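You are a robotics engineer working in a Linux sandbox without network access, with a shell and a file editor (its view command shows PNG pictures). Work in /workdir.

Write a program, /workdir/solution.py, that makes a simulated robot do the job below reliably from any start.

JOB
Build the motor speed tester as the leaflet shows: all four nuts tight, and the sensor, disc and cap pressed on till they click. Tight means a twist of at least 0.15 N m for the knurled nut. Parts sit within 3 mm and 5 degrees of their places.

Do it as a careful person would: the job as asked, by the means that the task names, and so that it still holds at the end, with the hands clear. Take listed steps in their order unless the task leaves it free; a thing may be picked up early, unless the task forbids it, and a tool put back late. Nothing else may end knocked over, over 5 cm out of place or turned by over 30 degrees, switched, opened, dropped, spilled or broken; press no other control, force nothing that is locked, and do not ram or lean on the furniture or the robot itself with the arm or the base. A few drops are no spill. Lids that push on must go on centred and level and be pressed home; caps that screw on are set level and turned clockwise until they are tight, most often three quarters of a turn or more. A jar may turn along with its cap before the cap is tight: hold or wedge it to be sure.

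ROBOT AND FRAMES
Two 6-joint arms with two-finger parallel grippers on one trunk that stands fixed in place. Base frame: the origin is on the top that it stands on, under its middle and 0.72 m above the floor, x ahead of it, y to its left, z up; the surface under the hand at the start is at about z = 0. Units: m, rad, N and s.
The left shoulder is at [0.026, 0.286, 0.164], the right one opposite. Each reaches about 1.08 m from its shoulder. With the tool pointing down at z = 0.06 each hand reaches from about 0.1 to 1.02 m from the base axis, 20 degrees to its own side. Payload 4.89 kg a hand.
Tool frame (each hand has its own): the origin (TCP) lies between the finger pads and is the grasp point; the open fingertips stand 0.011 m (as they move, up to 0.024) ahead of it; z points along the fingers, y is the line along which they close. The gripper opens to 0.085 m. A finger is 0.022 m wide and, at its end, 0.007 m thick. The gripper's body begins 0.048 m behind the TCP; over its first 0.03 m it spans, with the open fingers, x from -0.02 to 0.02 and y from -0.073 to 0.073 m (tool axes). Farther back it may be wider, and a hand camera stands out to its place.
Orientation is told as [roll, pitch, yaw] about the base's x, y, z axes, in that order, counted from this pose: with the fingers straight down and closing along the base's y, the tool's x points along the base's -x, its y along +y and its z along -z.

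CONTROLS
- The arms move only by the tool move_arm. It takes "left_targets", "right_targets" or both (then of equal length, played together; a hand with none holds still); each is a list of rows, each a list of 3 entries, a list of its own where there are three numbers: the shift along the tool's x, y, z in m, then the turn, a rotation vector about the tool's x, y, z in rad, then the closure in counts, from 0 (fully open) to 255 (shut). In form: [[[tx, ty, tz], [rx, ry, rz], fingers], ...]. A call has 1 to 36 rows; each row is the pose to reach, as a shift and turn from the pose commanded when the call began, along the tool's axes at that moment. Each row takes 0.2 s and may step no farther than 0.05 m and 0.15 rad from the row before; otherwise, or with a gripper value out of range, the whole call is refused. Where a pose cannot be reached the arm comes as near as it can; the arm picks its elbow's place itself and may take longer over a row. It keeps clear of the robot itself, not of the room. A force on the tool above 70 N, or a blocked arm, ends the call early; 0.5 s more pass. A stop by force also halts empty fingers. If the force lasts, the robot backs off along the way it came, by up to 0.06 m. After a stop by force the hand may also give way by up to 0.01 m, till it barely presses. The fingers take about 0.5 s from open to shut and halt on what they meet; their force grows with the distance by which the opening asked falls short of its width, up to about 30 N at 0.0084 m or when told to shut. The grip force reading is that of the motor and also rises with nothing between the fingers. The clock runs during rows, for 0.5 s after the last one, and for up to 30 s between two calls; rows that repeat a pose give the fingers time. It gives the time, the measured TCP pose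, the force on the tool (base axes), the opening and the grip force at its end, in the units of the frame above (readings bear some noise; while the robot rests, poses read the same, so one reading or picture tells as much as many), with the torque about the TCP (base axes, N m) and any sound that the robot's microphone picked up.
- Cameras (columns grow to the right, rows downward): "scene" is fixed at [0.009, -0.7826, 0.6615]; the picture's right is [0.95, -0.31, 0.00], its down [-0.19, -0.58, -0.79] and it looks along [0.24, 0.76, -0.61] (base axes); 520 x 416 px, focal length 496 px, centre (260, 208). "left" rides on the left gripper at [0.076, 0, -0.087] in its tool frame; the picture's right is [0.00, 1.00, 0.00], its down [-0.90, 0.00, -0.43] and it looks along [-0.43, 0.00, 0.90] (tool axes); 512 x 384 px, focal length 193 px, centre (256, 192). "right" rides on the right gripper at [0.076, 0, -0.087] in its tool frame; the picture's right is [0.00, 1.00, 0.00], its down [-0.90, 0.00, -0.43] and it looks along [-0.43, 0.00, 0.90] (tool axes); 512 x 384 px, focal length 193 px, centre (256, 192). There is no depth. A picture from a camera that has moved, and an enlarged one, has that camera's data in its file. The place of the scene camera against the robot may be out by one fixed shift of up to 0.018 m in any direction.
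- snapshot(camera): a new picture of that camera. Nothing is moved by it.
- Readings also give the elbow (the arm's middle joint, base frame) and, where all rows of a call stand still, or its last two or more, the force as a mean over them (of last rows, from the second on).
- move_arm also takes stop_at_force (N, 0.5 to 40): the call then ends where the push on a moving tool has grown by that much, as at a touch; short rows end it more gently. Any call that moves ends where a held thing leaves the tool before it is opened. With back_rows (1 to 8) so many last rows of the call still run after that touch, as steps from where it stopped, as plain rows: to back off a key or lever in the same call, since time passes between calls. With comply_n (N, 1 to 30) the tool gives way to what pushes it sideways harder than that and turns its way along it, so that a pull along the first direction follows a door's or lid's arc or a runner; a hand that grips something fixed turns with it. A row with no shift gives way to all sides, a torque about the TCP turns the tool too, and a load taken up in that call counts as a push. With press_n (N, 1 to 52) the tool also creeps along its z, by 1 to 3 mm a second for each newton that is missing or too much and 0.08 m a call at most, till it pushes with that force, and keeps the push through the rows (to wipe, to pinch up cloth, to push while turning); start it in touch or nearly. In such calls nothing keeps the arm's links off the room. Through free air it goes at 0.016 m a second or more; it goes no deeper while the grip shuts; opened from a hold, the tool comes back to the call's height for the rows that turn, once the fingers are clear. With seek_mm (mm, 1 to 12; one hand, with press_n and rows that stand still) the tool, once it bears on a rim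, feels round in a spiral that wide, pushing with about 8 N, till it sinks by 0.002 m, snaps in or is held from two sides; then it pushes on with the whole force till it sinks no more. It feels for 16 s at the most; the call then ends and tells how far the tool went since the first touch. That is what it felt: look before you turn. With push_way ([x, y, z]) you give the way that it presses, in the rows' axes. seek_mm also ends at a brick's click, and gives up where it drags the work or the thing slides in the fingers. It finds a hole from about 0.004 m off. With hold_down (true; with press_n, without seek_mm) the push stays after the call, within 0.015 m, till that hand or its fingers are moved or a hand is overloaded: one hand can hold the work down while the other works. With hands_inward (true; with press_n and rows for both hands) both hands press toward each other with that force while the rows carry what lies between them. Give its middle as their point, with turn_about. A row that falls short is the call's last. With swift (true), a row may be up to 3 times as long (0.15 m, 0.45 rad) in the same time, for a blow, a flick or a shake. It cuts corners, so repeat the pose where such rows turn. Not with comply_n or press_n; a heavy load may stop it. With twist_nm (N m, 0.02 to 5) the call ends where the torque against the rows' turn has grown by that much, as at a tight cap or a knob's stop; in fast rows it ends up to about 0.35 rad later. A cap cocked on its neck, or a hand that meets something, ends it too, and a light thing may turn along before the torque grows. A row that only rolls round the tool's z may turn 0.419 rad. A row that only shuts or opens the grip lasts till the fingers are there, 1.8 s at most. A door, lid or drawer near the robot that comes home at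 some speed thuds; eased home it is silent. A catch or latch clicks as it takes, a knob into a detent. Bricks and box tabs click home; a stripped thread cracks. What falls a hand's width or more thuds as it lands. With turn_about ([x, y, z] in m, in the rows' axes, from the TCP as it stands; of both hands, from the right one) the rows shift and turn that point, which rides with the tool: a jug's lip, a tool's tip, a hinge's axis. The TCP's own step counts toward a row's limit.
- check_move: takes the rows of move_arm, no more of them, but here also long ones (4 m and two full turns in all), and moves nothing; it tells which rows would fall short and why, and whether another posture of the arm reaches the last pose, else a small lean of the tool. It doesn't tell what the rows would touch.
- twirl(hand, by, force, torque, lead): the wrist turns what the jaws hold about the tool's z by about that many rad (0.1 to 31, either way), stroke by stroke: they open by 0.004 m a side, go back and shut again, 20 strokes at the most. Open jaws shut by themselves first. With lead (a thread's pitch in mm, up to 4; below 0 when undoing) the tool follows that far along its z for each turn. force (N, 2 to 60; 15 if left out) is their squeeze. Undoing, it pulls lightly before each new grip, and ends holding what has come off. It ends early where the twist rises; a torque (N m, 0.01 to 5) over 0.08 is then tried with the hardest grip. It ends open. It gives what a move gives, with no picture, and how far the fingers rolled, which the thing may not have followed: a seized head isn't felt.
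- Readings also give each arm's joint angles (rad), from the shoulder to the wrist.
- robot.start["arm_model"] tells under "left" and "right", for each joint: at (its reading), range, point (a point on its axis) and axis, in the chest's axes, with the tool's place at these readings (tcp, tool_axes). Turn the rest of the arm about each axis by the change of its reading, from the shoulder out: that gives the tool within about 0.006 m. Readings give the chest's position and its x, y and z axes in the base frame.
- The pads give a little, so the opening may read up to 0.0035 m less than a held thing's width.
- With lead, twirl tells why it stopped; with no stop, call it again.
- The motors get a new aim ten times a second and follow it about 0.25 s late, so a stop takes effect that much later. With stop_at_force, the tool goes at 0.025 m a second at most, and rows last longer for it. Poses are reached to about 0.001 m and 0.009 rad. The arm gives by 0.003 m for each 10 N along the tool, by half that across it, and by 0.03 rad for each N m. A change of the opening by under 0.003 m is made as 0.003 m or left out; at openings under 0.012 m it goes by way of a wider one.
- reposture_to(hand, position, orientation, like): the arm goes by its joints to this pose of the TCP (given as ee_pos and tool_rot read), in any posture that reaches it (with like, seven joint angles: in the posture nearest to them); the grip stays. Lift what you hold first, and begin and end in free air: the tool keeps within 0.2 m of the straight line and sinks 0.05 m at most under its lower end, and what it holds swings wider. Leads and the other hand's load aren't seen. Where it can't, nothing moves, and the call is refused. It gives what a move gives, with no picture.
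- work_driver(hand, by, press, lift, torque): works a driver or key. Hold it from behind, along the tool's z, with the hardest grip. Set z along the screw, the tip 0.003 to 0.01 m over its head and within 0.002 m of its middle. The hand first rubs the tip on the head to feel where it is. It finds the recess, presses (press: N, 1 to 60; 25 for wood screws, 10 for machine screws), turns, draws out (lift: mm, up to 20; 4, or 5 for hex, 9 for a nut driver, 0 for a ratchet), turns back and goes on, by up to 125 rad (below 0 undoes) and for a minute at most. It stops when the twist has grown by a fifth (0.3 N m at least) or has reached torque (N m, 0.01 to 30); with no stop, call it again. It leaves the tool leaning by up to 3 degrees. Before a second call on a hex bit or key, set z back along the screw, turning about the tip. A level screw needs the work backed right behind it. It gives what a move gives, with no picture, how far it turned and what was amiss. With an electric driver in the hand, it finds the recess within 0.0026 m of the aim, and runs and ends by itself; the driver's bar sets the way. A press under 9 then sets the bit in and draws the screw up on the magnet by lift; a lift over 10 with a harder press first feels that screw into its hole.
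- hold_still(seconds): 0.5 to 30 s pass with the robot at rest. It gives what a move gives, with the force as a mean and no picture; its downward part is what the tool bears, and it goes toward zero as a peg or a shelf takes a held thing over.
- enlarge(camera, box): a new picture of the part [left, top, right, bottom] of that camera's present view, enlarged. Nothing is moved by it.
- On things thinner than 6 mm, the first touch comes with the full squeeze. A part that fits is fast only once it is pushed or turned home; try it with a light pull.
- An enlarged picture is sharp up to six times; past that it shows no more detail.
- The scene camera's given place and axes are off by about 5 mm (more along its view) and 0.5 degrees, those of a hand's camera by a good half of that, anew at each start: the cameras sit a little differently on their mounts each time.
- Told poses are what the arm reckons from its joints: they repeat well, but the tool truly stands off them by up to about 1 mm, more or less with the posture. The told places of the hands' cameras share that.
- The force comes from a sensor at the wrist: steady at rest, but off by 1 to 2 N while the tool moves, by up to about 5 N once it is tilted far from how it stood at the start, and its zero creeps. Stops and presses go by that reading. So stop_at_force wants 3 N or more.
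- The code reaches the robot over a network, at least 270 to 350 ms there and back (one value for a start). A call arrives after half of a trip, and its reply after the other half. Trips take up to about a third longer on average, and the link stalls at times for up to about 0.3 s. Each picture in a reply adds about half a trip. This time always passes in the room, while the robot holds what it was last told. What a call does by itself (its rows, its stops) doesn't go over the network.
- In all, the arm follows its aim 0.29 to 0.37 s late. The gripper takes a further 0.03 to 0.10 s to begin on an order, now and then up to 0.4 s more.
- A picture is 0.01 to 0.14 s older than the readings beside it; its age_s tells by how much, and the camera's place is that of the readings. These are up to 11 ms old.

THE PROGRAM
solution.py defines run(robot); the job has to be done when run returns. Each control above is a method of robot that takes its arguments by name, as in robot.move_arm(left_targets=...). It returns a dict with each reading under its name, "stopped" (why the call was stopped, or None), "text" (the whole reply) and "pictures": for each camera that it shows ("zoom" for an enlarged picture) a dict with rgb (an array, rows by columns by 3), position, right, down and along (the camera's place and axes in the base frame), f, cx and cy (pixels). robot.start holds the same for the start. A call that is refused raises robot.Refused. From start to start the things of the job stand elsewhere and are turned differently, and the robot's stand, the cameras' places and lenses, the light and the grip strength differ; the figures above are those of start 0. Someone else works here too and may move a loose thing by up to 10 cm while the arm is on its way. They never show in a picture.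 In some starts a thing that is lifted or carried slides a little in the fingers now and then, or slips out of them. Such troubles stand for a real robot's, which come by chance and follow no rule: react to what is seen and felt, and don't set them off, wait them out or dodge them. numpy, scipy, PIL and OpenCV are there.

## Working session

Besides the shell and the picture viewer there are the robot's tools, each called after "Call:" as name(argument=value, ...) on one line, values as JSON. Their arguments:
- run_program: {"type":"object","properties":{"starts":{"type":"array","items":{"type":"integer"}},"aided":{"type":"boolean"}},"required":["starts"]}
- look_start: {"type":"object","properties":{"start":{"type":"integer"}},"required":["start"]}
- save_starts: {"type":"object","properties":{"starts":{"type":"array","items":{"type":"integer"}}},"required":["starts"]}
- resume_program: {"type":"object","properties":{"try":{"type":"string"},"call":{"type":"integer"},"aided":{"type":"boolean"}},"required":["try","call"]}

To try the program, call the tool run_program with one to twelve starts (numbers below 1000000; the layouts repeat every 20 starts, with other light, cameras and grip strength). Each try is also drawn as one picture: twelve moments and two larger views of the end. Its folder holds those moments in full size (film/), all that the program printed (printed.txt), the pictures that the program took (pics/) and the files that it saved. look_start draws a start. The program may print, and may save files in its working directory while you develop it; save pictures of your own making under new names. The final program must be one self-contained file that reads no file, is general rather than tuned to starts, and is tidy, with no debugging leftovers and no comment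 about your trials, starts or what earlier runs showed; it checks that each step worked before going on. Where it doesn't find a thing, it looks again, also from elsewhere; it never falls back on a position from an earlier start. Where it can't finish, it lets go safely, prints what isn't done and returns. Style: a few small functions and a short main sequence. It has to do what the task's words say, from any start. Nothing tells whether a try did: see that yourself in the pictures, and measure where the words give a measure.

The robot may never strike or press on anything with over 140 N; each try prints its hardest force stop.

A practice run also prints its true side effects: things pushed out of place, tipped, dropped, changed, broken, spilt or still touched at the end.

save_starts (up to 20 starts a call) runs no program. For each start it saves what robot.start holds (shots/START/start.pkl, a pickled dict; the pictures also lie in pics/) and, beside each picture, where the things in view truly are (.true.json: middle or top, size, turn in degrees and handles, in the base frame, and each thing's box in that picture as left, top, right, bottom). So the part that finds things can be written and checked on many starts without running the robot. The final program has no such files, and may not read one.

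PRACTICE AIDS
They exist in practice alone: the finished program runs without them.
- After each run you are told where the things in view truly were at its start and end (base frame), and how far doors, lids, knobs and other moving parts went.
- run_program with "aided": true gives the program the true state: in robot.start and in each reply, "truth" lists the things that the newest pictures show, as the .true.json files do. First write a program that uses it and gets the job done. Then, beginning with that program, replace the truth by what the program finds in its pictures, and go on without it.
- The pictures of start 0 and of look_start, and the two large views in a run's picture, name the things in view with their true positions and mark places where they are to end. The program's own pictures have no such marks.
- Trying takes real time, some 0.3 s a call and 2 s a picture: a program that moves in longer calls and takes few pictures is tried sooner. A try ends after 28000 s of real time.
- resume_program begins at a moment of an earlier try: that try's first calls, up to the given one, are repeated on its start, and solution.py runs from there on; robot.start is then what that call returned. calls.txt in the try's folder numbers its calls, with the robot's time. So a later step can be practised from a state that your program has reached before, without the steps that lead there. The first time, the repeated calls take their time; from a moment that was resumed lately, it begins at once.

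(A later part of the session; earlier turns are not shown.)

```bash
cd /workdir && ls && cat build.sh && wc -l src/* && cat x_fall.py && cat dev.py
```

```text
ba.py
build.sh
cal27.pkl
cal7.pkl
dat.py
dev.py
ed.py
grid.py
lg.py
lib.py
lib0.py
main.py
map.py
metro.py
mont.py
ortho0.py
pics
runs
see.py
shots
side.py
solution.py
src
src_v0
src_v1
src_v2
src_v3
src_v4
start0
t1.py
t10.py
t11.py
t12.py
t13.py
t14.py
t15.py
t16.py
t2.py
t20.py
t21.py
t22.py
t23.py
t24.py
t25.py
t26.py
t27.py
t28.py
t29.py
t3.py
t30.py
t31.py
t32.py
t33.py
t34.py
t35.py
t36.py
t37.py
t4.py
t40.py
t41.py
t42.py
t43.py
t44.py
t45.py
t46.py
t47.py
t48.py
t5.py
t6.py
t7.py
t8.py
t9.py
tab.py
tab2.py
x_att.py
x_drag.py
x_drop.py
x_fall.py
x_reach.py
x_servo.py
#!/bin/sh
# [STOP=k] ./build.sh [final | RUN CALL (embed that state for resume_program)] ; STOP=k ends before step k
cd /workdir
if [ "$1" = final ]; then cat src/*.py | grep -v 'robot.note(' > solution.py; else cat src/*.py dev.py > solution.py; fi
if [ -n "$2" ]; then echo "_RESUME=($2,'$(base64 -w0 runs/$1/state_$2.z)')" >> solution.py; fi
if [ -n "$STOP" ]; then echo "_STOP=$STOP" >> solution.py; fi
if [ -n "$EXTRA" ]; then cat $EXTRA >> solution.py; fi
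python3 -c "import solution"
   75 src/a_geom.py
  222 src/b_shapes.py
  325 src/c_vision.py
  161 src/d_arm.py
  227 src/e_bench.py
  258 src/f_hold.py
  247 src/g_build.py
 1515 total
ATTEMPTS=3
def easiest_seat(*a): return pose()
_NM={POST:'square post',NUT:'knurled nut',SENSOR:'speed sensor',CAP:'shaft cap',MOTOR:'test motor',DISC:'striped disc'}
def _tr(shape): return [(t['centre'],t['tilt']) for t in _R[0].truth if t['name']==_NM[shape]]
def fit(bench,step,again):
    "dev: let go of parts in mid-air, then recover them"
    R=_R[0]; arm=bench.arm; R.note('GATHERED')
    dice=np.random.default_rng(int(bench.robot.start['pictures']['scene']['rgb'].sum())%99991)
    for shape in dice.permutation(np.array([POST,NUT,SENSOR,CAP,MOTOR],object)):
        st=Step(shape,BASE,pose(),1,0)
        try:
            fetch(bench,st,False)
            top=raised(arm.aim,.1-bench.load(arm.aim)[0].lowest()); arm.straight(top); far=False
            for _ in range(600):
                to=pose(dice.uniform(.25,.42),bench.middle+dice.uniform(-.2,.2),.16 if shape in(POST,MOTOR) else .1,dice.uniform(-PI,PI),dice.uniform(.3,1.)*(shape is not MOTOR or .3))
                if bench.allows(to) and bench.clearance(to)>.02 and bench.survey.room(to[None,None,:2,3])[0,0]>.025 and bench.load(to)[0].lowest()>.03: break
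            bench.go(to)
            arm.opening+=arm.read('opening')+.02; bench.held=None
            r=R.move_arm(**arm.rows([arm.aim]*2)); arm.reply=r
            R.note('DROPPED',shape.name,to[:3,3],r['stopped'])
        except (Failed,R.Refused) as e:
            R.note('ERR0',shape.name,e); back_off(bench); continue
        for k in range(3):
            try:
                back_off(bench); bench.take_stock(); R.note('LANDED',shape.name,_tr(shape),'changes',[(P[:2,3]*1000).round().tolist() for P in bench.changes])
                if bench.held: put_down(bench)
                fetch(bench,st,True); measure_held(bench); R.note('RECOVERED',shape.name,k,_tr(shape)); put_down(bench); break
            except (Failed,R.Refused) as e: R.note('ERR',shape.name,e)
    raise _Stop


# ---------------------------------------------------------------- development only
import resource as _res, pickle as _pk, time as _time, traceback as _tb, sys as _sys
_R=[None]
def _fmt(x):
    if isinstance(x,Thing):
        P=x.pose; return f"<{x.shape.name} {(P[:3,3]*1000).round(1).tolist()} yaw{np.degrees(yaw_of(P)):.1f} tilt{np.degrees(tilt_of(P)):.1f} s{x.score:.2f}>"
    if isinstance(x,np.ndarray): return str(x.round(4).tolist())
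    return str(x)
class _Logged:
    def __init__(s, robot):
        s._r=robot; s.start=robot.start; s.Refused=robot.Refused; s._n=0; s._f=open('log.txt','w'); s.truth=robot.start.get('truth'); s.last=None
    def note(s,*a):
        print('##',*map(_fmt,a),file=s._f,flush=True)
    def __getattr__(s,name):
        fn=getattr(s._r,name)
        def call(**kw):
            s._n+=1
            short={k:(f'{len(v)} rows last {np.round(v[-1][0],4).tolist()} {np.round(v[-1][1],3).tolist()} {v[-1][2]}' if k.endswith('targets') else v) for k,v in kw.items()}
            st=[f.name for f in _tb.extract_stack()[:-1] if f.name not in('w','run','call','follow','<module>','<listcomp>') and 'solution' in f.filename]
            print(f'[{s._n}] {name} {short} <{"/".join(st[-3:])}> cpu={_time.process_time():.0f} rss={_res.getrusage(0).ru_maxrss//1024}',file=s._f)
            try: r=fn(**kw)
            except Exception as e:
                print('   EXC',e,file=s._f,flush=True); raise
            side=next((k[:-8] for k in kw if k.endswith('_targets')),kw.get('hand'))
            skip=('joint angles','elbow','chest')+(('left_' if side=='right' else 'right_',) if side else ())
            if name not in('snapshot','enlarge'): print('    '+' | '.join(l for l in r['text'].split('\n') if l and not any(k in l for k in skip)).replace(f'{side}_',''),file=s._f,flush=True)
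            for k,p in r.get('pictures',{}).items():
                q={a:b for a,b in p.items()}; q['rgb']=cv2.imencode('.jpg',p['rgb'][...,::-1],[1,97])[1]; q['n']=s._n; q['kind']=k; q['truth']=r.get('truth'); q['hand']=s.last
                with open('pics.pkl','ab') as f: _pk.dump(q,f)
            if 'left_ee_pos' in r: s.last={k:v for k,v in r.items() if k.startswith(('left_','right_'))}
            if r.get('truth'): s.truth=r['truth']
            return r
        return call
_vinit=View.__init__
def _vi(s,picture,mount,cover=()):
    _vinit(s,picture,mount,cover); s.n=_R[0]._n if _R[0] else 0
View.__init__=_vi
_measure=measure
def measure(thing,views,spread=None,others=()):
    r=_measure(thing,views,spread,others)
    if _QUIET is not None: _QUIET.append(r)
    elif thing.shape is not LEAFLET:
        d=step_to(thing.pose@thing.pivot,r.pose@thing.pivot)
        _R[0].note('M',_sys._getframe(2 if _sys._getframe(1).f_code.co_name=='spot' else 1).f_code.co_name,[v.n for v in views],r,'d',(d[:3]*1000).round(1),np.degrees(d[3:]).round(1))
        with open('fits.pkl','ab') as f: _pk.dump(dict(who=_sys._getframe(1).f_code.co_name,n=[v.n for v in views],name=_KN.get(thing.shape,thing.shape.name),before=thing.pose,pose=r.pose,pivot=thing.pivot,score=r.score,mount=views[0].mount.copy(),spread=spread,others=[(o.shape.name,o.pose) for o in others]),f)
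    return r
_cal=calibrate
def calibrate(thing,views):
    _cal(thing,views); _R[0].note('CAL',thing,(views[0].mount*1000).round(1))
_km=key_merits
def key_merits(thing,views):
    r=_km(thing,views); _R[0].note('KEY',thing.shape.name,np.sort(r[1])[::-1][:3].round(2)); return r
def _finit(s,*a):
    Exception.__init__(s,*a); _R[0].note('FAILED',*a)
Failed.__init__=_finit
class _P(_pk.Pickler):
    def persistent_id(s,o):
        if isinstance(o,Shape) and o.name!='hand': return ('shape',next(k for k,v in globals().items() if v is o))
        if isinstance(o,_Logged): return ('robot',)
        if isinstance(o,(Bench,Arm,Thing,View)) and False: return None
        if isinstance(o,type) and o.__module__==__name__: return ('cls',o.__name__)
        if isinstance(o,Survey):
            e,seen=o.edges(0.0); return ('survey',o.grid[0,0],o.grid.shape,np.packbits(seen&(np.linalg.norm(cv2.blur(e,(2,2)),axis=2)<.4)))
class _U(_pk.Unpickler):
    def persistent_load(s,p):
        if p[0]=='shape': return globals()[p[1]]
        if p[0]=='cls': return globals()[p[1]]
        if p[0]=='survey':
            o=Survey([],0); n,m,_=p[2]; o.grid=p[1]+CELL*np.dstack(np.meshgrid(np.arange(m),np.arange(n))); o.layers[0.0]=np.zeros((n,m,2),np.float32),np.unpackbits(p[3])[:n*m].reshape(n,m)>0; return o
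        return _R[0] if p[0]=='robot' else None
def _state(bench):
    import copy
    b=copy.copy(bench); b.view=None; b.marks=np.float16(b.marks).round(1); b.arm=copy.copy(b.arm); b.idle=copy.copy(b.idle); b.arm.reply=b.idle.reply=None
    b.lens=copy.copy(b.lens); b.lens.colour=b.lens.tone=b.lens.field=None; b.lens.clear=np.uint8(b.lens.clear)
    import io,zlib
    h=io.BytesIO(); _P(h).dump(b); open(f'state_{_R[0]._n}.z','wb').write(zlib.compress(h.getvalue()))
_fit=fit
def fit(bench,step,again):
    _R[0].note('STEP',len(bench.tester),step.shape.name,'after call',_R[0]._n,'t',bench.arm.reply['time']); _state(bench)
    if _STOP and len(bench.tester)>=_STOP: raise _Stop
    return _fit(bench,step,again)
class _Stop(Exception): pass
_STOP=None
_ts=Bench.take_stock
def _ts2(s):
    _ts(s); _R[0].note('STOCK',*[f'{t.shape.name[:5]}({t.pose[0,3]*1000:.0f},{t.pose[1,3]*1000:.0f}){t.score:.2f}' for t in s.loose if t.shape is not POST])
Bench.take_stock=_ts2
_RESUME=None
_Bench=Bench
_binit=Bench.__init__
def _bi(s,robot):
    if _RESUME is None: return _binit(s,robot)
    import io,zlib,base64
    b=_U(io.BytesIO(zlib.decompress(base64.b64decode(_RESUME[1])))).load(); robot._n=_RESUME[0]
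    b.arm.reply=b.idle.reply=robot.start; robot.last={k:v for k,v in robot.start.items() if k.startswith(('left_','right_'))}
    s.__dict__.update(b.__dict__); s.__dict__.setdefault('rounds',1); s.__dict__.setdefault('tried',[]); STEPS[:]=STEPS[len(s.tester)-1:]
    s.survey.candidates=lambda *a:[]
Bench.__init__=_bi
_run=run
def run(robot):
    _R[0]=_Logged(robot)
    with suppress(_Stop): _run(_R[0])
_KN={v:k for k,v in list(globals().items()) if isinstance(v,Fallen)}
def _fmt(x,_f=_fmt): return _f(x).replace(x.shape.name,_KN[x.shape]) if isinstance(x,Thing) and x.shape in _KN else _f(x)
_rec=Bench.recognise
def _rec2(s,shape,place):
    global _QUIET
    _QUIET=[]
    try: r=_rec(s,shape,place)
    finally: q,_QUIET=_QUIET,None
    _R[0].note('RECOG',_R[0]._n,shape.name,(place[:2,3]*1000).round(),r,[(_KN.get(t.shape,'UP'),round(float(t.score),2)) for t in sorted(q,key=lambda t:-t.score)[:3]]); return r
Bench.recognise=_rec2
_QUIET=None
_pd=put_down
def put_down(bench,keep_free=()):
    r=_pd(bench,keep_free); _R[0].note('PUT',r); return r
```

```bash
cd /workdir && cat src/a_geom.py src/b_shapes.py
```

```text
"""Build the motor speed tester: posts, top plate, nuts, motor, sensor, disc and cap.

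One arm does the work while the other stands aside. Every part is found by laying its known
outline over the hand camera's pictures, is measured again in the fingers, and is then set
down by feel. Poses are 4 x 4 matrices in the base frame. A part's origin is the middle of
its foot; the hand's is the TCP, with z pointing up the fingers and y along their closing.
"""
import re
from contextlib import suppress
from dataclasses import dataclass, field, replace
from functools import cache, partial
from itertools import chain, product

import cv2
import numpy as np
from scipy.spatial import ConvexHull
from scipy.spatial.transform import Rotation

PI = np.pi


class Failed(Exception):
    """A step did not work."""


# ---------------------------------------------------------------- poses

def pose(x=0.0, y=0.0, z=0.0, yaw=0.0, pitch=0.0, roll=0.0):
    T = np.eye(4)
    T[:3, :3] = Rotation.from_euler("xyz", [roll, pitch, yaw]).as_matrix()
    T[:3, 3] = x, y, z
    return T


def nudge(step):
    """The pose made of a shift (first three) and a rotation vector (last three)."""
    T = np.eye(4)
    T[:3, :3] = cv2.Rodrigues(np.array(step[3:6], float))[0]
    T[:3, 3] = step[:3]
    return T


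def step_to(A, B):
    """The shift and rotation vector from pose A to pose B, in the axes of A."""
    T = inv(A) @ B
    return np.r_[T[:3, 3], Rotation.from_matrix(T[:3, :3]).as_rotvec()]


def inv(T):
    return np.linalg.inv(T)


def moved(T, points):
    return np.asarray(points) @ T[:3, :3].T + T[:3, 3]


def raised(T, dz):
    return pose(z=dz) @ T


def yaw_of(T):
    return np.arctan2(T[1, 0] - T[0, 1], T[0, 0] + T[1, 1])


def tilt_of(T):
    return np.arccos(np.clip(T[2, 2], -1, 1))


def wrap(angle, period=2 * PI):
    return (angle + period / 2) % period - period / 2


def apart(A, B):
    """The level distance between two poses."""
    return np.hypot(*(A[:2, 3] - B[:2, 3]))


# ---------------------------------------------------------------- shapes (drawn in mm)

def ring(radius, x=0, y=0, sides=32):
    angles = np.linspace(0, 2 * PI, sides, endpoint=False)
    return [x, y] + radius / np.cos(PI / sides) * np.c_[np.cos(angles), np.sin(angles)]


def oblong(half_x, half_y, x=0, y=0):
    return [x, y] + np.array([(-1, -1), (1, -1), (1, 1), (-1, 1)]) * [half_x, half_y]


def wrapped(*outlines):
    points = np.vstack(outlines)
    return points[ConvexHull(points).vertices]


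def rim(outline, z):
    return np.c_[outline, np.full(len(outline), z)]


def prism(outline, low, high):
    return np.r_[rim(outline, low), rim(outline, high)]


def frame(outline, low, high):
    """All the edges of a prism."""
    return [rim(outline, low), rim(outline, high)] + [prism([corner], low, high) for corner in outline]


def barrel(radius, low, high):
    """The rims of a cylinder, and its flanks as they show when it lies on its side."""
    return frame(ring(radius), low, high)[:2] + [prism([(0, y)], low, high) for y in (-radius, radius)]


def dotted(loops, spacing):
    """Points along the given closed outlines, and the outline's direction at each."""
    points, ways = [np.zeros((0, 3))], [np.zeros((0, 3))]
    for a, b in [line for loop in loops for line in zip(loop, np.roll(loop, -1, 0))]:
        length = np.linalg.norm(b - a)
        count = max(1, round(length / spacing))
        points.append(np.linspace(a, b, 2 * count + 1)[1::2])
        ways.append(np.tile((b - a) / length, (count, 1)))
    return np.vstack(points) / 1000, np.vstack(ways)


class Shape:
    """Convex blocks that fill a thing, and the closed outlines that a picture shows of it.

    The outlines repeat after a turn by the period. The key is the detail that does not.
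    The tint is a strong hue and the height at which it shows. Of a smooth thing only the silhouette counts.
    """

    def __init__(self, name, blocks, outlines=(), spacing=3, period=0.0, key=(), tint=None,
                 smooth=False, leans=False):
        self.name, self.period, self.tint, self.smooth = name, period, tint, smooth
        self.upright, self.lie, self.falls = self, pose(), []
        hulls = [ConvexHull(block) for block in blocks]
        self.blocks = [hull.points[hull.vertices] / 1000 for hull in hulls]
        self.walls = [np.unique(hull.equations.round(5), axis=0) / [1, 1, 1, 1000] for hull in hulls]
        facets = np.vstack([hull.points[hull.simplices] for hull in hulls])
        skin = np.vstack([dotted(facets, 5)[0], *self.blocks])
        self.skin = skin[np.unique((skin / 0.003).round(), axis=0, return_index=True)[1]]
        self.radius = np.hypot(*skin[:, :2].T).max()
        self.height = skin[:, 2].max()
        self.play = (0.006, 0.006, 0.012 * leans, 0.03 * leans, 0.1 * leans,
                     min(period / 2, 0.006 / self.radius))
        self.edges, self.ways = dotted(outlines, spacing)
        self.key = dotted(key, 0.5)

    def distance(self, points):
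        """How far points (in the shape's own axes) lie outside it, at the least."""
        return np.min([(points @ w[:, :3].T + w[:, 3]).max(-1) for w in self.walls], axis=0)


@dataclass(eq=False)
class Thing:
    shape: Shape
    pose: np.ndarray
    score: float = 0.0
    pivot: np.ndarray = field(default_factory=pose)

    def lowest(self):
        return moved(self.pose, self.shape.skin)[:, 2].min()

    def gap(self, other):
        rough = apart(self.pose, other.pose) - self.shape.radius - other.shape.radius
        if rough > 0.03 + 0.2 * (tilt_of(self.pose) + tilt_of(other.pose)):
            return 0.03
        T = inv(self.pose) @ other.pose
        return min(0.03, self.shape.distance(moved(T, other.shape.skin)).min(),
                   other.shape.distance(moved(inv(T), self.shape.skin)).min())

    def hides(self, points, eye):
        """Which of the points this thing hides from the eye."""
        points, eye = moved(inv(self.pose), points), moved(inv(self.pose), eye)
        hidden = np.zeros(len(points), bool)
        for walls in self.shape.walls:
            start = points @ walls[:, :3].T + walls[:, 3] + 0.0003
            rise = (eye - points) @ walls[:, :3].T + 1e-12
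            enter = np.where(rise < 0, -start / rise, 0).max(1)
            leave = np.where(rise > 0, -start / rise, 1).min(1)
            hidden |= (np.maximum(enter, 0) < leave) & (leave < 1)
        return hidden


class Fallen(Shape):
    """A part as it lies after a fall: spun about its axis, then tilted toward x, both in degrees.

    Its origin is on the table, under the point of its axis that is the given way up from its foot.
    Tipped back by a quarter turn at the most, it takes the shape given first.
    """

    def __init__(self, tipped, spin, tilt, way_up, outlines, key=(), period=2 * PI, leans=False):
        part = tipped.upright
        lie = pose(pitch=np.radians(tilt)) @ pose(z=-way_up / 1000, yaw=np.radians(spin))
        lie = raised(lie, -Thing(part, lie).lowest())
        blocks = [1000 * moved(lie, block) for block in part.blocks]
        outlines, key = ([1000 * moved(lie, loop / 1000) for loop in loops] for loops in (outlines, key))
        tint = part.tint and (part.tint[0], 0.02)
        super().__init__(part.name, blocks, outlines, 2 + 2 * leans, period, key, tint, leans=leans)
        shown = ~Thing(self, pose()).hides(self.edges, np.array([0, 0, 0.3]))
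        self.edges, self.ways = self.edges[shown], self.ways[shown]
        self.upright, self.lie, self.tipped = part, lie, tipped
        part.falls.append(self)


def gap(these, those):
    return min([a.gap(b) for a in these for b in those], default=0.03)


def stripe(index):
    angles = (index + 0.75) * PI / 12 + np.array([-1, -1, 1, 1]) * 0.0675
    return np.c_[np.cos(angles), np.sin(angles)] * np.array([33, 44.25, 44.25, 33])[:, None]


STUDS = [(x, y) for x in (-80, 80) for y in (-25, 25)]
PEGS = [(x, y) for x in (-22, 22) for y in (-22, 22)]
PLATE_RIM = np.array([(94, 37), (66, 37), (66, 29), (-66, 29), (-66, 37), (-94, 37)])
FLANGE = wrapped(ring(19.9), ring(5.3, 0, 23.5, 16), ring(5.3, 0, -23.5, 16))

BASE = Shape("base",
             [prism(oblong(100, 42), 0, 13)] + [prism(ring(3, *p, 8), 13, 119) for p in STUDS],
             [rim(oblong(99.9, 41.9), 13)] + [rim(ring(2, *p, 12), 120) for p in STUDS],
             spacing=5, period=PI)
POST = Shape("post", [prism(oblong(7.5, 7.5), 0, 90)],
             [rim(oblong(7.35, 7.35), 90), rim(ring(3.75, sides=16), 90)], spacing=1.5, period=PI / 2)
BOARD = Shape("peg board", [prism(oblong(40, 40), 0, 8), prism(oblong(25, 25), 8, 26)],
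              [rim(oblong(40, 40), 8)], period=PI / 2)
WALL = Shape("wall", [prism(oblong(10, 210, 228), 0, 500)])
PLATE = Shape("top plate",
              [prism(oblong(66, 29), 0, 8), prism(oblong(14, 37, 80), 0, 8),
               prism(oblong(14, 37, -80), 0, 8), prism(oblong(2, 26), 8, 15)],
              [rim(np.r_[PLATE_RIM, -PLATE_RIM], 8), rim(ring(19), 8)]
              + [rim(ring(3.55, *p, 12), 8) for p in STUDS],
              spacing=4, period=PI, key=[rim(oblong(4.3, 10.3, -39), 8)], leans=True)
NUT = Shape("nut", [prism(ring(8), 0, 3.5), prism(ring(11), 3.5, 14)],
            [rim(ring(10.25), 14), rim(ring(3.3, sides=16), 14)], tint=(47, 0.014))
MOTOR = Shape("motor",
              [prism(ring(17), 0, 46), prism(ring(18), 46, 69), prism(FLANGE, 69, 74),
               prism(ring(7.75, sides=12), 74, 86), prism(ring(5, sides=12), 86, 117)],
              [rim(FLANGE, 74.2), rim(ring(2.4, 0, 23.5, 12), 74.2), rim(ring(2.4, 0, -23.5, 12), 74.2),
               rim(ring(7.85, sides=24), 86.2)], period=PI,
              key=[rim([(-3.8, 3), (3.8, 3)], 117.6)], tint=(42, 0.08))
SENSOR = Shape("sensor", [prism(oblong(11, 14), 7, 19), prism(oblong(4, 10), 0, 7)],
               [rim(oblong(11, 14), 19), rim(oblong(3, 3, 0, 5), 20), rim(oblong(3, 3, 0, -5), 20)],
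               spacing=2, period=PI, tint=(145, 0.019))
DISC = Shape("disc", [prism(ring(46, sides=24), 0, 3.7), prism(ring(12.5, sides=16), 3.7, 18)],
             [rim(stripe(k), 3.7) for k in range(24)], spacing=6, period=PI / 12,
             key=[rim([(-3.8, 3.45), (3.8, 3.45)], 18), rim(np.minimum(ring(5.35), [9, 3.45]), 18)])
CAP = Shape("cap", [prism(ring(12.9), 0.5, 18.3)], [rim(ring(12.9), 18.3), rim(ring(12.9), 0.5)],
            tint=(0, 0.018), smooth=True)

POST_DOWN = Fallen(POST, 0, 90, 45, [np.array([(-7.5, y, 45 + z) for y, z in oblong(7.4, 45)])],
                   period=PI, leans=True)
MOTOR_DOWN = Fallen(MOTOR, 0, 88, 80, barrel(17, 0, 14) + barrel(17, 14, 46)[2:] + barrel(18, 46, 69)
                    + barrel(7.75, 74, 86) + barrel(5, 86, 116)[2:], leans=True)
NUT_DOWN = Fallen(NUT, 0, 90, 8.5, barrel(11, 3.5, 14) + barrel(8, 0, 3.5))
NUT_OVER = Fallen(NUT_DOWN, 0, 180, 0, [rim(ring(10.8), 5), rim(ring(3.3, sides=16), 0)],
                  [rim(ring(9.2), 2.5)], period=0)
CAP_DOWN = Fallen(CAP, 0, 90, 9.5, barrel(12.9, 0.5, 18.3))
CAP_OVER = Fallen(CAP_DOWN, 0, 180, 0, [rim(ring(12.9), 0.5), rim(ring(5.2), 0.5)],
                  [rim(ring(4, 5), 0.5)], period=0)
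SENSOR_EDGES = (frame(oblong(11, 14), 7, 19) + frame(oblong(4, 10), 1, 7)
                + [rim(oblong(3, 3, 0, y), 20) for y in (-5, 5)])
SENSOR_LEANING, SENSOR_DOWN, SENSOR_STEEP, SENSOR_ON_END = (
    Fallen(SENSOR, spin, tilt, 13, SENSOR_EDGES) for spin, tilt in ((0, 40), (0, 90), (90, 54), (90, 90)))
SENSOR_OVER = Fallen(SENSOR_DOWN, 0, 180, 13, SENSOR_EDGES, period=PI)
OVERTURNED = {NUT: NUT_OVER, CAP: CAP_OVER}  # their outlines are much like those of the upright parts

PATCH = Shape("table", [prism(oblong(90, 90), 0, 1)], [rim(oblong(90, 90), 0)], spacing=90)
LEAFLET = Shape("leaflet",
                [np.array([(x, y, z) for y in (-210, 210) for x, z in ((0, 0), (193, 265), (193, 0))])],
                [np.array([(0, -210, 0), (0, 210, 0), (193, 210, 265), (193, -210, 265)])], spacing=10)


COLUMN = Shape("arm's foot", [prism(ring(76, sides=16), 0, 25), prism(ring(62, sides=16), 25, 235)])
HOUSING = Shape("arm's shoulder",
                [np.r_[prism(ring(66, sides=12), 0, 165), prism(ring(35, sides=12), 0, 205)]])
UPPER_ARM = Shape("upper arm", [prism(ring(52, sides=8), z, z + 100) for z in range(0, 400, 100)])


def tip_length(opening):
    """How far the fingertips stand ahead of the TCP."""
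    return 0.057 * np.sqrt(1 - (opening / 0.114 - 0.104) ** 2) - 0.0329


@cache
def gripper(opening):
    """The hand's shape at an opening given in mm."""
    w, tip = opening / 2, -1000 * tip_length(opening / 1000)
    finger = [[(11, w, tip), (11, w + 7.5, tip), (11, w + 13, tip + 7), (11, w + 13, tip + 38),
               (11, w, tip + 38)],
              [(14, w + 8, tip + 20), (14, w + 14, tip + 20), (20, w + 34, tip + 45), (20, w, tip + 38),
               (20, 63 + w / 3, 65 + w * 0.7), (20, 30, 105), (20, 12, 60)]]
    blocks = [np.r_[np.multiply(part, [1, side, 1]), np.multiply(part, [-1, side, 1])]
              for part in finger for side in (-1, 1)]
    return Shape("hand", blocks + [
        prism(oblong(20, 30), 49, 103), prism(oblong(37, 30), 75, 103),
        prism(ring(46, sides=12), 103, 300),
        prism(oblong(13, 18, 43), 85, 125), prism(oblong(31, 14, -68), 84, 120)])
```

```bash
cd /workdir && cat src/c_vision.py src/d_arm.py
```

```text
# ---------------------------------------------------------------- pictures

MOUNT_SPREAD = np.array([0.003, 0.003, 0.006, 0.005, 0.005, 0.005])


class View:
    """A picture and its camera. The mount is the camera's error, shared by all its pictures."""

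    def __init__(self, picture, mount, cover=()):
        self.told = np.eye(4)
        self.told[:3] = np.transpose([picture[k] for k in ("right", "down", "along", "position")])
        self.mount, self.focal, self.middle = mount, picture["f"], (picture["cx"], picture["cy"])
        self.cover = cover
        self.colour = cv2.GaussianBlur(np.float32(picture["rgb"]), (0, 0), 0.8)
        tone = np.log(self.colour + 20)
        self.tone = 2 * tone - tone.mean(2, keepdims=True)
        self.field = edge_field(self.tone)
        self.clear = np.pad(np.ones(np.subtract(tone.shape[:2], 6), np.float32), 3)

    def mask(self, things):
        """Leave the part of the picture that these things cover out of account."""
        for thing in things:
            for block in thing.shape.blocks:
                points = moved(thing.pose, block)
                if self.depth(points).min() > 0.005:
                    cv2.fillConvexPoly(self.clear, cv2.convexHull(np.int32(self.pixels(points))), 0)

    @property
    def camera(self):
        return self.told @ nudge(self.mount)

    def depth(self, points):
        return moved(inv(self.camera), points)[..., 2]

    def pixels(self, points):
        seen = moved(inv(self.camera), points)
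        return seen[..., :2] / np.maximum(seen[..., 2:], 1e-3) * self.focal + self.middle

    def normals(self, points, ways):
        """Where edges lie in the picture, and the directions across them."""
        at = self.pixels(points)
        along = self.pixels(points + 1e-4 * ways) - at
        return at, along[..., ::-1] * [1, -1] / (np.linalg.norm(along, axis=-1, keepdims=True) + 1e-9)

    def visible(self, thing, others=()):
        points, eye = moved(thing.pose, thing.shape.edges), self.camera[:3, 3]
        seen = lookup(self.clear, self.pixels(points)[None])[0] > 0.99
        for other in (*self.cover, *others):
            seen &= ~other.hides(points, eye)
        return seen & ~thing.hides(points + thing.shape.smooth * (points - eye), eye)

    def shows_colour(self, thing):
        """Whether the thing has its tint here."""
        hue, z = thing.shape.tint
        spots = self.pixels(moved(thing.pose, rim(ring(0.007), z)))
        return tinted(lookup(self.colour, spots[None]), hue).mean() > 0.45

    def mottled(self, thing):
        """Whether the picture is uneven along the thing's key."""
        tones = lookup(self.tone, self.pixels(moved(thing.pose, thing.shape.key[0]))[None]).mean(2)
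        return abs(tones - np.roll(tones, 3)).mean() > 0.075


def lookup(image, pixels, way=cv2.INTER_LINEAR):
    return cv2.remap(image, np.float32(np.clip(pixels - 0.5, -9, 9999)), None, way)


def edge_field(tone):
    """Each pixel's edge as a vector at twice its normal's angle, of length 0 to 1."""
    gx, gy = cv2.Sobel(tone, -1, 1, 0) / 8, cv2.Sobel(tone, -1, 0, 1) / 8
    field = np.dstack([(gx * gx - gy * gy).sum(2), 2 * (gx * gy).sum(2)])
    return field / (np.linalg.norm(field, axis=2, keepdims=True) + 0.0025)


def doubled(normals):
    x, y = normals[..., 0], normals[..., 1]
    return np.stack([x * x - y * y, 2 * x * y], -1)


def tinted(colour, hue):
    """How well colours match a strong hue (in degrees), from 0 to 1. Glare may be any hue."""
    hsv = cv2.cvtColor(np.float32(colour) / 255, cv2.COLOR_RGB2HSV)
    match = (np.clip(2 - abs(wrap(hsv[..., 0] - hue, 360)) / 16, 0, 1)
             * np.clip(hsv[..., 1] * 6 - 1.5, 0, 1))
    return np.maximum(match, 0.4 * (colour[..., 1] > 0.9 * np.percentile(colour[..., 1], 99.9)))


# ---------------------------------------------------------------- finding things on the table

CELL = 0.002


def peaks(heights, count, spacing):
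    """The highest cells of a map, no two of them nearer than the spacing."""
    left = heights.copy()
    for _ in range(count):
        row, column = np.unravel_index(left.argmax(), left.shape)
        cv2.circle(left, (column, row), int(spacing / CELL), -1, -1)
        yield row, column


class Survey:
    """Pictures of the table, laid out flat at any height and searched for outlines."""

    def __init__(self, views, y, x=0.33, reach=(0.37, 0.6)):
        self.views, self.layers = views, {}
        self.grid = np.dstack(np.meshgrid(*[np.arange(-half, half, CELL) for half in reach])) + [x, y]

    def flatten(self, z, picture_of, sharpness):
        """A mean of what the views show at height z, in which steep views weigh more; and where any does."""
        points = np.dstack([self.grid, np.full(self.grid.shape[:2], z)])
        layer, total = 0, 0
        for view in self.views:
            at = view.pixels(points)
            steep = (view.camera[2, 3] - z) / np.linalg.norm(points - view.camera[:3, 3], axis=2)
            weight = np.float32(cv2.erode(lookup(view.clear, at), np.ones((5, 5))) * steep ** sharpness)
            layer, total = layer + np.atleast_3d(picture_of(view, at)) * weight[..., None], total + weight
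        return layer / (total[..., None] + 1e-6), total > 0.01

    def edges(self, z):
        if z not in self.layers:
            self.layers[z] = self.flatten(z, lambda view, at: edge_field(lookup(view.tone, at)), 8)
        return self.layers[z]

    def tint(self, hue, z):
        def blots(view, at):
            return cv2.dilate(cv2.blur(tinted(lookup(view.colour, at), hue), (3, 3)), np.ones((9, 9)))

        return self.flatten(z, blots, 2)[0][..., 0]

    def match(self, shape, z, yaw):
        """How well the shape's outline fits at each place, turned so and standing at height z."""
        points = moved(pose(z=z, yaw=yaw), shape.edges)
        across = doubled(moved(pose(yaw=yaw + PI / 2), shape.ways))
        margin = int(shape.radius / CELL) + 2
        rows, columns = self.grid.shape[:2]
        total = np.zeros((rows, columns), np.float32)
        levels = (points[:, 2] / CELL).round() * CELL
        for level in np.unique(levels):
            field = np.pad(self.edges(level)[0].transpose(2, 0, 1), [(0, 0)] + [(margin, margin)] * 2)
            chosen = levels == level
            cells = np.int32((points[chosen, :2] / CELL).round()) + margin
            for (i, j), weights in zip(cells, across[chosen] / len(points)):
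                for plane, weight in zip(field, weights):
                    total = cv2.scaleAdd(plane[j:j + rows, i:i + columns], weight, total)
        return total

    def candidates(self, shape, count, heights=None):
        """The likeliest places of a shape, best first."""
        if count < 1:
            return []
        heights = heights or ((0.0, 0.012) if shape is PLATE else (0.0,))
        turns = max(1, int(shape.period * shape.radius / 0.004))
        trials = list(product(heights, np.arange(turns) * shape.period / turns))
        best, index = np.full(self.grid.shape[:2], -1, np.float32), 0
        for k, trial in enumerate(trials):
            score = self.match(shape, *trial)
            best, index = np.maximum(best, score), np.where(score > best, k, index)
        if shape.tint:
            best *= np.minimum(1, 0.25 + self.tint(*shape.tint))
        best *= np.clip(2 - abs(self.grid[..., 1] - self.grid[..., 1].mean()) / 0.32, 0.7, 1)
        return [Thing(shape, pose(*self.grid[at], *trials[index[at]]), best[at])
                for at in peaks(best, count, max(0.012, 0.6 * shape.radius))]

    def marks(self):
        """How much shows at or next to each place of the table, from 0 to 1; 1 where it is out of sight."""
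        edges, seen = self.edges(0.0)
        return cv2.dilate(np.where(seen, np.linalg.norm(edges, axis=2), 1), np.ones((3, 3)))

    def changes(self, marks):
        """The places where something shows that is not among these earlier marks."""
        fresh = cv2.GaussianBlur(np.linalg.norm(self.edges(0.0)[0], axis=2) * (1 - marks), (0, 0), 4)
        return [pose(*self.grid[at]) for at in peaks(fresh, 8, 0.06) if fresh[at] > 0.25]

    def room(self, points):
        """How far each of these points lies from anything that shows on the table."""
        edges, seen = self.edges(0.0)
        bare = seen & (np.linalg.norm(cv2.blur(edges, (2, 2)), axis=2) < 0.4)
        room = CELL * cv2.distanceTransform(np.uint8(bare), cv2.DIST_L2, 3)
        return lookup(room, (points[..., :2] - self.grid[0, 0]) / CELL + 0.5)


# ---------------------------------------------------------------- measuring things

def rate(poses, points, ways, view, blur):
    """For each pose, the sum of the edges met by an outline, and how many of its points show."""
    field = cv2.GaussianBlur(view.field, (0, 0), blur)
    turns = poses[:, :3, :3].transpose(0, 2, 1)
    at, across = view.normals(points @ turns + poses[:, None, :3, 3], ways @ turns)
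    clear = lookup(view.clear, at)
    return ((lookup(field, at) * doubled(across)).sum(2) * clear).sum(1), clear.sum(1)


def search(thing, views, spread, others=()):
    """Move a thing to the best of many poses round it; spread bounds each of the six ways."""
    dice = np.random.default_rng(0)
    best = thing.pose
    for scale in 1.0, 0.4, 0.15:
        steps = dice.uniform(-scale, scale, (1500, 6)) * spread
        poses = np.tile(np.eye(4), (len(steps), 1, 1))
        poses[:, :3, :3], poses[:, :3, 3] = Rotation.from_rotvec(steps[:, 3:]).as_matrix(), steps[:, :3]
        poses, total = best @ thing.pivot @ poses @ inv(thing.pivot), 0
        for view in views:
            seen = view.visible(thing, others)
            if seen.any():
                blur = 0.7 + 0.1 * scale * max(spread[:3]) * view.focal / view.depth(best[:3, 3])
                total = total + rate(poses, thing.shape.edges[seen], thing.shape.ways[seen], view, blur)[0]
        best = poses[np.argmax(total)]
    thing.pose = best


def nearest_edges(view, points, ways, reach):
    """The picture's edge next to each point: its place, its normal and whether there is one."""
    at, across = view.normals(points, ways)
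    offsets = np.arange(-reach - 1.25, reach + 1.3, 0.25)
    colours = lookup(view.colour, at[:, None] + offsets[:, None] * across[:, None], cv2.INTER_CUBIC)
    change = colours[:, 8:] - colours[:, :-8]
    slope = np.linalg.norm(2 * change - change.mean(2, keepdims=True), axis=2)
    slope /= colours.mean((1, 2))[:, None] + 20
    before, here, after, offsets = slope[:, :-2], slope[:, 1:-1], slope[:, 2:], offsets[5:-5]
    merit = ((here >= before) & (here > after)) * here * np.exp(-(offsets / reach) ** 2)
    pick = np.arange(len(at)), merit.argmax(1)
    shift = offsets[pick[1]] + 0.125 * (after - before)[pick] / (2 * here - before - after + 1e-9)[pick]
    return at + np.clip(shift, -reach, reach)[:, None] * across, across, merit[pick] > 0.05


def solve(misfit, values, prior, sigma):
    """One round of least squares that heeds the prior and pays little heed to stray edges."""
    free = np.flatnonzero(sigma)
    misses, ways = misfit(values), np.eye(len(values))[free]
    slopes = np.transpose([(misfit(values + 1e-5 * way) - misses) / 1e-5 for way in ways])
    stiffness, step = np.take(sigma, free) ** -2.0, np.zeros(len(free))
    for _ in range(12):
        weighed = slopes.T / (0.1 + (misses + slopes @ step) ** 2)
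        step = -np.linalg.solve(weighed @ slopes + np.diag(stiffness),
                                weighed @ misses + stiffness * (values - prior)[free])
    return values + step @ ways


def snap(thing, views, spread, others):
    """Fit a thing to the edges in the pictures, and score it by the share of its outline found."""
    start, step = thing.pose @ thing.pivot, np.zeros(6)

    def misfit(step):
        thing.pose = start @ nudge(step) @ inv(thing.pivot)
        return np.concatenate([((view.pixels(moved(thing.pose, points)) - at) * across).sum(1) / reach
                               for view, points, at, across, reach in pairs] + [[]])

    for leeway in np.geomspace(0.0015, 0.0003, 7):
        pairs, shown = [], 0
        for view in views:
            seen = view.visible(thing, others)
            if seen.any():
                points, ways = thing.shape.edges[seen], thing.shape.ways[seen] @ thing.pose[:3, :3].T
                reach = 1 + leeway * view.focal / view.depth(moved(thing.pose, points.mean(0)))
                at, across, found = nearest_edges(view, moved(thing.pose, points), ways, reach)
                pairs.append((view, points[found], at[found], across[found], reach))
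                shown += seen.sum()
        step = solve(misfit, step, 0, spread)
        misses = misfit(step)
    thing.score = (abs(misses) < 0.5).sum() / max(shown, 0.25 * len(thing.shape.edges))


def measure(thing, views, spread=None, others=()):
    """A copy of the thing, where the pictures show it."""
    thing, spread = replace(thing), thing.shape.play if spread is None else spread
    search(thing, views, spread, others)
    snap(thing, views, spread, others)
    return thing


def calibrate(thing, views):
    """Fit the camera's mount, and the thing's place, so that all pictures of the thing agree."""
    mount, start, edges = views[0].mount, thing.pose, thing.shape.edges
    copies = [measure(thing, [view], (0.01, 0.01, 0.012, 0.01, 0.01, 0.06)) for view in views]
    best = max(copy.score for copy in copies)
    wanted = [(view, view.pixels(moved(copy.pose, edges)))
              for view, copy in zip(views, copies) if copy.score > 0.6 * best]

    def misfit(values):
        mount[:], thing.pose = values[:6], start @ nudge(values[6:])
        return np.concatenate([(view.pixels(moved(thing.pose, edges)) - at).ravel() / view.focal * 100
                               for view, at in wanted])

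    values = np.r_[mount, np.zeros(6)]
    for _ in range(4):
        values = solve(misfit, values, 0, np.r_[MOUNT_SPREAD, 0.02, 0.02, 0, 0, 0, 0.2])
    misfit(values)


def key_merits(thing, views):
    """The turns of a thing that its outline leaves open, and how well its key fits in each."""
    turns = np.arange(0, 2 * PI - 0.01, thing.shape.period)
    poses = np.array([thing.pose @ pose(yaw=turn) for turn in turns])
    merits = sum(rate(poses, *thing.shape.key, view, 0.0002 * view.focal / view.depth(poses[0, :3, 3]))[0]
                 for view in views)
    return poses, merits / len(thing.shape.key[0])


def find_mat(view):
    """The y of the middle of the blue mat."""
    x, y = np.meshgrid(np.arange(0.05, 0.7, 0.01), np.arange(-1.2, 1.2, 0.01), indexing="ij")
    points = np.dstack([x, y, 0 * x])
    red, green, blue = lookup(view.colour, view.pixels(points)).transpose(2, 0, 1)
    blueness = (blue - np.maximum(red, 0.7 * green)) / (blue + red + 10)
    mat = (blueness > 0.72 * np.percentile(blueness, 97)) & (blue < 200)
    cover = np.convolve(mat.sum(0), np.ones(54), "same")
    return y[0, cover >= 0.97 * cover.max()].mean()


def find_leaflets(views, middle):
    """The leaflets that stand behind and beside the mat."""
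    places = np.array(list(product(np.arange(0.35, 0.65, 0.005), middle + np.arange(-0.8, 0.8, 0.01))))
    poses = np.tile(np.eye(4), (len(places), 1, 1))
    poses[:, :2, 3] = places
    met, shown = np.sum([rate(poses, LEAFLET.edges[::3], LEAFLET.ways[::3], view, 1.5)
                         for view in views], axis=0)
    merit, found = met / (shown + 10), []
    while merit.max() > 0:
        best = merit.argmax()
        merit[abs(places[:, 1] - places[best, 1]) < 0.45] = 0
        found.append(measure(Thing(LEAFLET, poses[best]), views, (0.02, 0.03, 0, 0, 0, 0.07)))
    return found


# ---------------------------------------------------------------- the arm

FULL_OPENING = 0.085
TO_TOOL = np.array([-1, 1, -1, -1, 1, -1])
JITTER = np.diag([0.0003] * 3 + [0.003] * 3) ** 2


class Arm:
    """One arm, moved to absolute poses of its hand."""

    def __init__(self, robot, side):
        self.robot, self.side = robot, side
        self.sign = 1 if side == "right" else -1
        self.shoulder = np.add(robot.start["chest position"],
                               robot.start["arm_model"][side]["point"][0])
        self.reply, self.sounds, self.opening = robot.start, [], FULL_OPENING
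        self.aim, self.doubt = self.hand, JITTER

    def read(self, name):
        return self.reply[f"{self.side}_{name}"]

    @property
    def hand(self):
        return pose(*self.read("ee_pos"), *self.read("tool_rot")[::-1])

    def posture(self, H):
        """The arm's heading, its wrist's roll and its upper arm's lean; None out of reach."""
        wrist = moved(H, [0, 0, 0.242]) - self.shoulder
        if np.hypot(*wrist[:2]) < 0.15:
            return None
        heading = (np.arctan2(wrist[1], wrist[0])
                   - self.sign * np.arcsin(0.134 / np.hypot(*wrist[:2])))
        across = np.array([-np.sin(heading), np.cos(heading), 0])
        ahead = np.cross(across, H[:3, 2])
        ahead /= np.linalg.norm(ahead)
        roll = np.arctan2(-ahead @ H[:3, 1], ahead @ H[:3, 0])
        fold = wrist - 0.1 * ahead - 0.134 * self.sign * across
        span = np.linalg.norm(fold)
        if not 0.15 < span < 0.8:
            return None
        lean = (np.arctan2(fold @ np.cross(across, [0, 0, 1]), fold[2])
                - np.arccos((0.425 ** 2 + span ** 2 - 0.392 ** 2) / (2 * 0.425 * span)))
        return heading, roll, lean

    def body(self, H):
        """The arm's foot, its shoulder, which swings low over the table, and its upper arm."""
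        heading, _, lean = self.posture(H)
        joint = pose(*self.shoulder, heading)
        return [Thing(COLUMN, pose(*self.shoulder[:2])),
                Thing(HOUSING, joint @ pose(roll=-self.sign * PI / 2)),
                Thing(UPPER_ARM, joint @ pose(y=0.134 * self.sign, pitch=lean))]

    def reaches(self, H):
        """Whether the arm takes this pose without meeting a stop or itself."""
        posture = self.posture(H)
        return (posture is not None and abs(posture[1]) < 2.8 and posture[2] > -0.88
                and all(Thing(gripper(40), H).gap(link) > margin
                        for link, margin in zip(self.body(H), (0.015, 0.022, 0.022))))

    def swings_clear(self, H, things):
        """Whether the shoulder passes all these things as the arm swings outward to H."""
        for thing in things:
            if apart(thing.pose, pose(*self.shoulder)) < 0.22 + thing.shape.radius:
                x, y, z = (moved(thing.pose, thing.shape.skin) - [*self.shoulder[:2], 0]).T
                radius = np.maximum(np.hypot(x, y), 0.07)
                limits = self.sign * np.arctan2(y, x) - np.arccos(0.07 / radius)
                if np.any((radius < 0.215) & (z > 0.085) & (limits > self.sign * self.posture(H)[0])):
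                    return False
        return True

    def route(self, A, B):
        """Poses from A to B: straight, but wide of the shoulder and of the wrist's stop."""
        def spell(H):
            x, y, z = H[:3, 3] - self.shoulder
            heading, roll, _ = self.posture(H) or (np.arctan2(y, x), 0, 0)
            yaw = heading + roll + wrap(yaw_of(H) - heading - roll)
            lean = Rotation.from_matrix((H @ pose(yaw=-yaw))[:3, :3]).as_rotvec()
            return np.r_[x, y, z, lean, yaw]

        line = np.linspace(spell(A), spell(B), 400)
        radius = np.hypot(line[:, 0], line[:, 1])
        wide = np.minimum(np.linspace(radius[0], radius[-1], 400), 0.3)
        line[:, :2] *= np.maximum(1, wide / radius)[:, None]
        steps = np.diff(line, axis=0)
        cost = np.maximum(np.linalg.norm(steps[:, :3], axis=1) / 0.044,
                          np.linalg.norm(steps[:, 3:], axis=1) / 0.13).cumsum()
        marks = np.linspace(0, cost[-1], int(cost[-1]) + 2)[1:]
        return [pose(*self.shoulder) @ nudge(p) @ pose(yaw=p[6])
                for p in line[1 + np.searchsorted(cost, marks)]]

    def rows(self, path):
        closure = int(round(255 * (1 - self.opening / FULL_OPENING)))
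        steps = [step_to(self.aim, H) * TO_TOOL for H in path]
        return {f"{self.side}_targets": [[list(s[:3]), list(s[3:]), closure] for s in steps]}

    def hear(self, reply, wanted=None):
        """Take in a reply, and reckon from it the pose that the arm now aims at."""
        self.reply = reply
        self.sounds += re.findall("heard: (.*)", reply["text"])
        if "left the tool" in (reply["stopped"] or ""):
            self.aim, self.doubt = self.hand, JITTER
            raise Failed("the part slipped out of the fingers")
        if wanted is None or np.any(abs(step_to(wanted, self.hand)) > [0.003] * 3 + [0.03] * 3):
            self.aim, self.doubt = self.hand, JITTER
            return False
        back = inv(wanted) @ self.aim
        carry = np.kron(np.eye(2), back[:3, :3])
        carry[:3, 3:] = np.cross(back[:3, 3], back[:3, :3], axis=0)
        doubt = carry @ self.doubt @ carry.T + 0.01 * JITTER
        gain = doubt @ inv(doubt + JITTER)
        self.aim, self.doubt = wanted @ nudge(gain @ step_to(wanted, self.hand)), doubt - gain @ doubt
        return True

    def follow(self, path, **options):
        """Play a path; tell whether it ran to its end."""
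        while path:
            part, path = path[:30], path[30:]
            reply = self.robot.move_arm(**self.rows(part + part[-1:]), **options)
            if not self.hear(reply, None if reply["stopped"] else part[-1]):
                return False
        return True

    def press(self, force, **options):
        """Push down with this force."""
        down = list(-self.aim[2, :3] * TO_TOOL[:3])
        self.hear(self.robot.move_arm(**self.rows([self.aim] * 4), press_n=force, push_way=down, **options))

    def straight(self, H, row=0.04, **options):
        step = step_to(self.aim, H)
        count = int(max(np.linalg.norm(step[:3]) / row, np.linalg.norm(step[3:]) / 0.135)) + 1
        path = [self.aim @ nudge(step * k / count) for k in range(1, count + 1)]
        return self.follow(path, **options)

    def set_fingers(self, opening):
        self.opening = min(opening, FULL_OPENING)
        self.follow([self.aim])

    def way(self, H, height, wide=0.0):
        """The poses up to the given height, along it no nearer the arm's axis than wide, and down to H."""
        def outward(P):
            line = P[:2, 3] - self.shoulder[:2]
            return pose(*line * max(0, wide / np.hypot(*line) - 1)) @ P

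        top = max(height, H[2, 3])
        A, B = raised(self.aim, max(0, top - self.aim[2, 3])), raised(H, top - H[2, 3])
        return [[P for ends in zip(leg, leg[1:]) if abs(step_to(*ends)).max() > 1e-4 for P in self.route(*ends)]
                for leg in ([self.aim, A], [A, outward(A), outward(B), B], [B, H])]

    def travel(self, path):
        if not self.follow(path) and (self.reply["stopped"] or apart(self.aim, path[-1]) > 0.03):
            raise Failed("the arm did not get there")

    def stand_aside(self):
        """Draw the hand in and swing it out to the arm's own side."""
        rest = pose(*self.shoulder[:2], 0.35, -1.4 * self.sign) @ pose(0.485 - 0.065 * self.sign)
        if apart(self.aim, rest) > 0.02:
            line = self.aim[:2, 3] - self.shoulder[:2]
            for H in pose(*self.shoulder[:2] + 0.42 * line / np.hypot(*line), 0.35), rest:
                self.travel(sum(self.way(H, 0.35), []))
```

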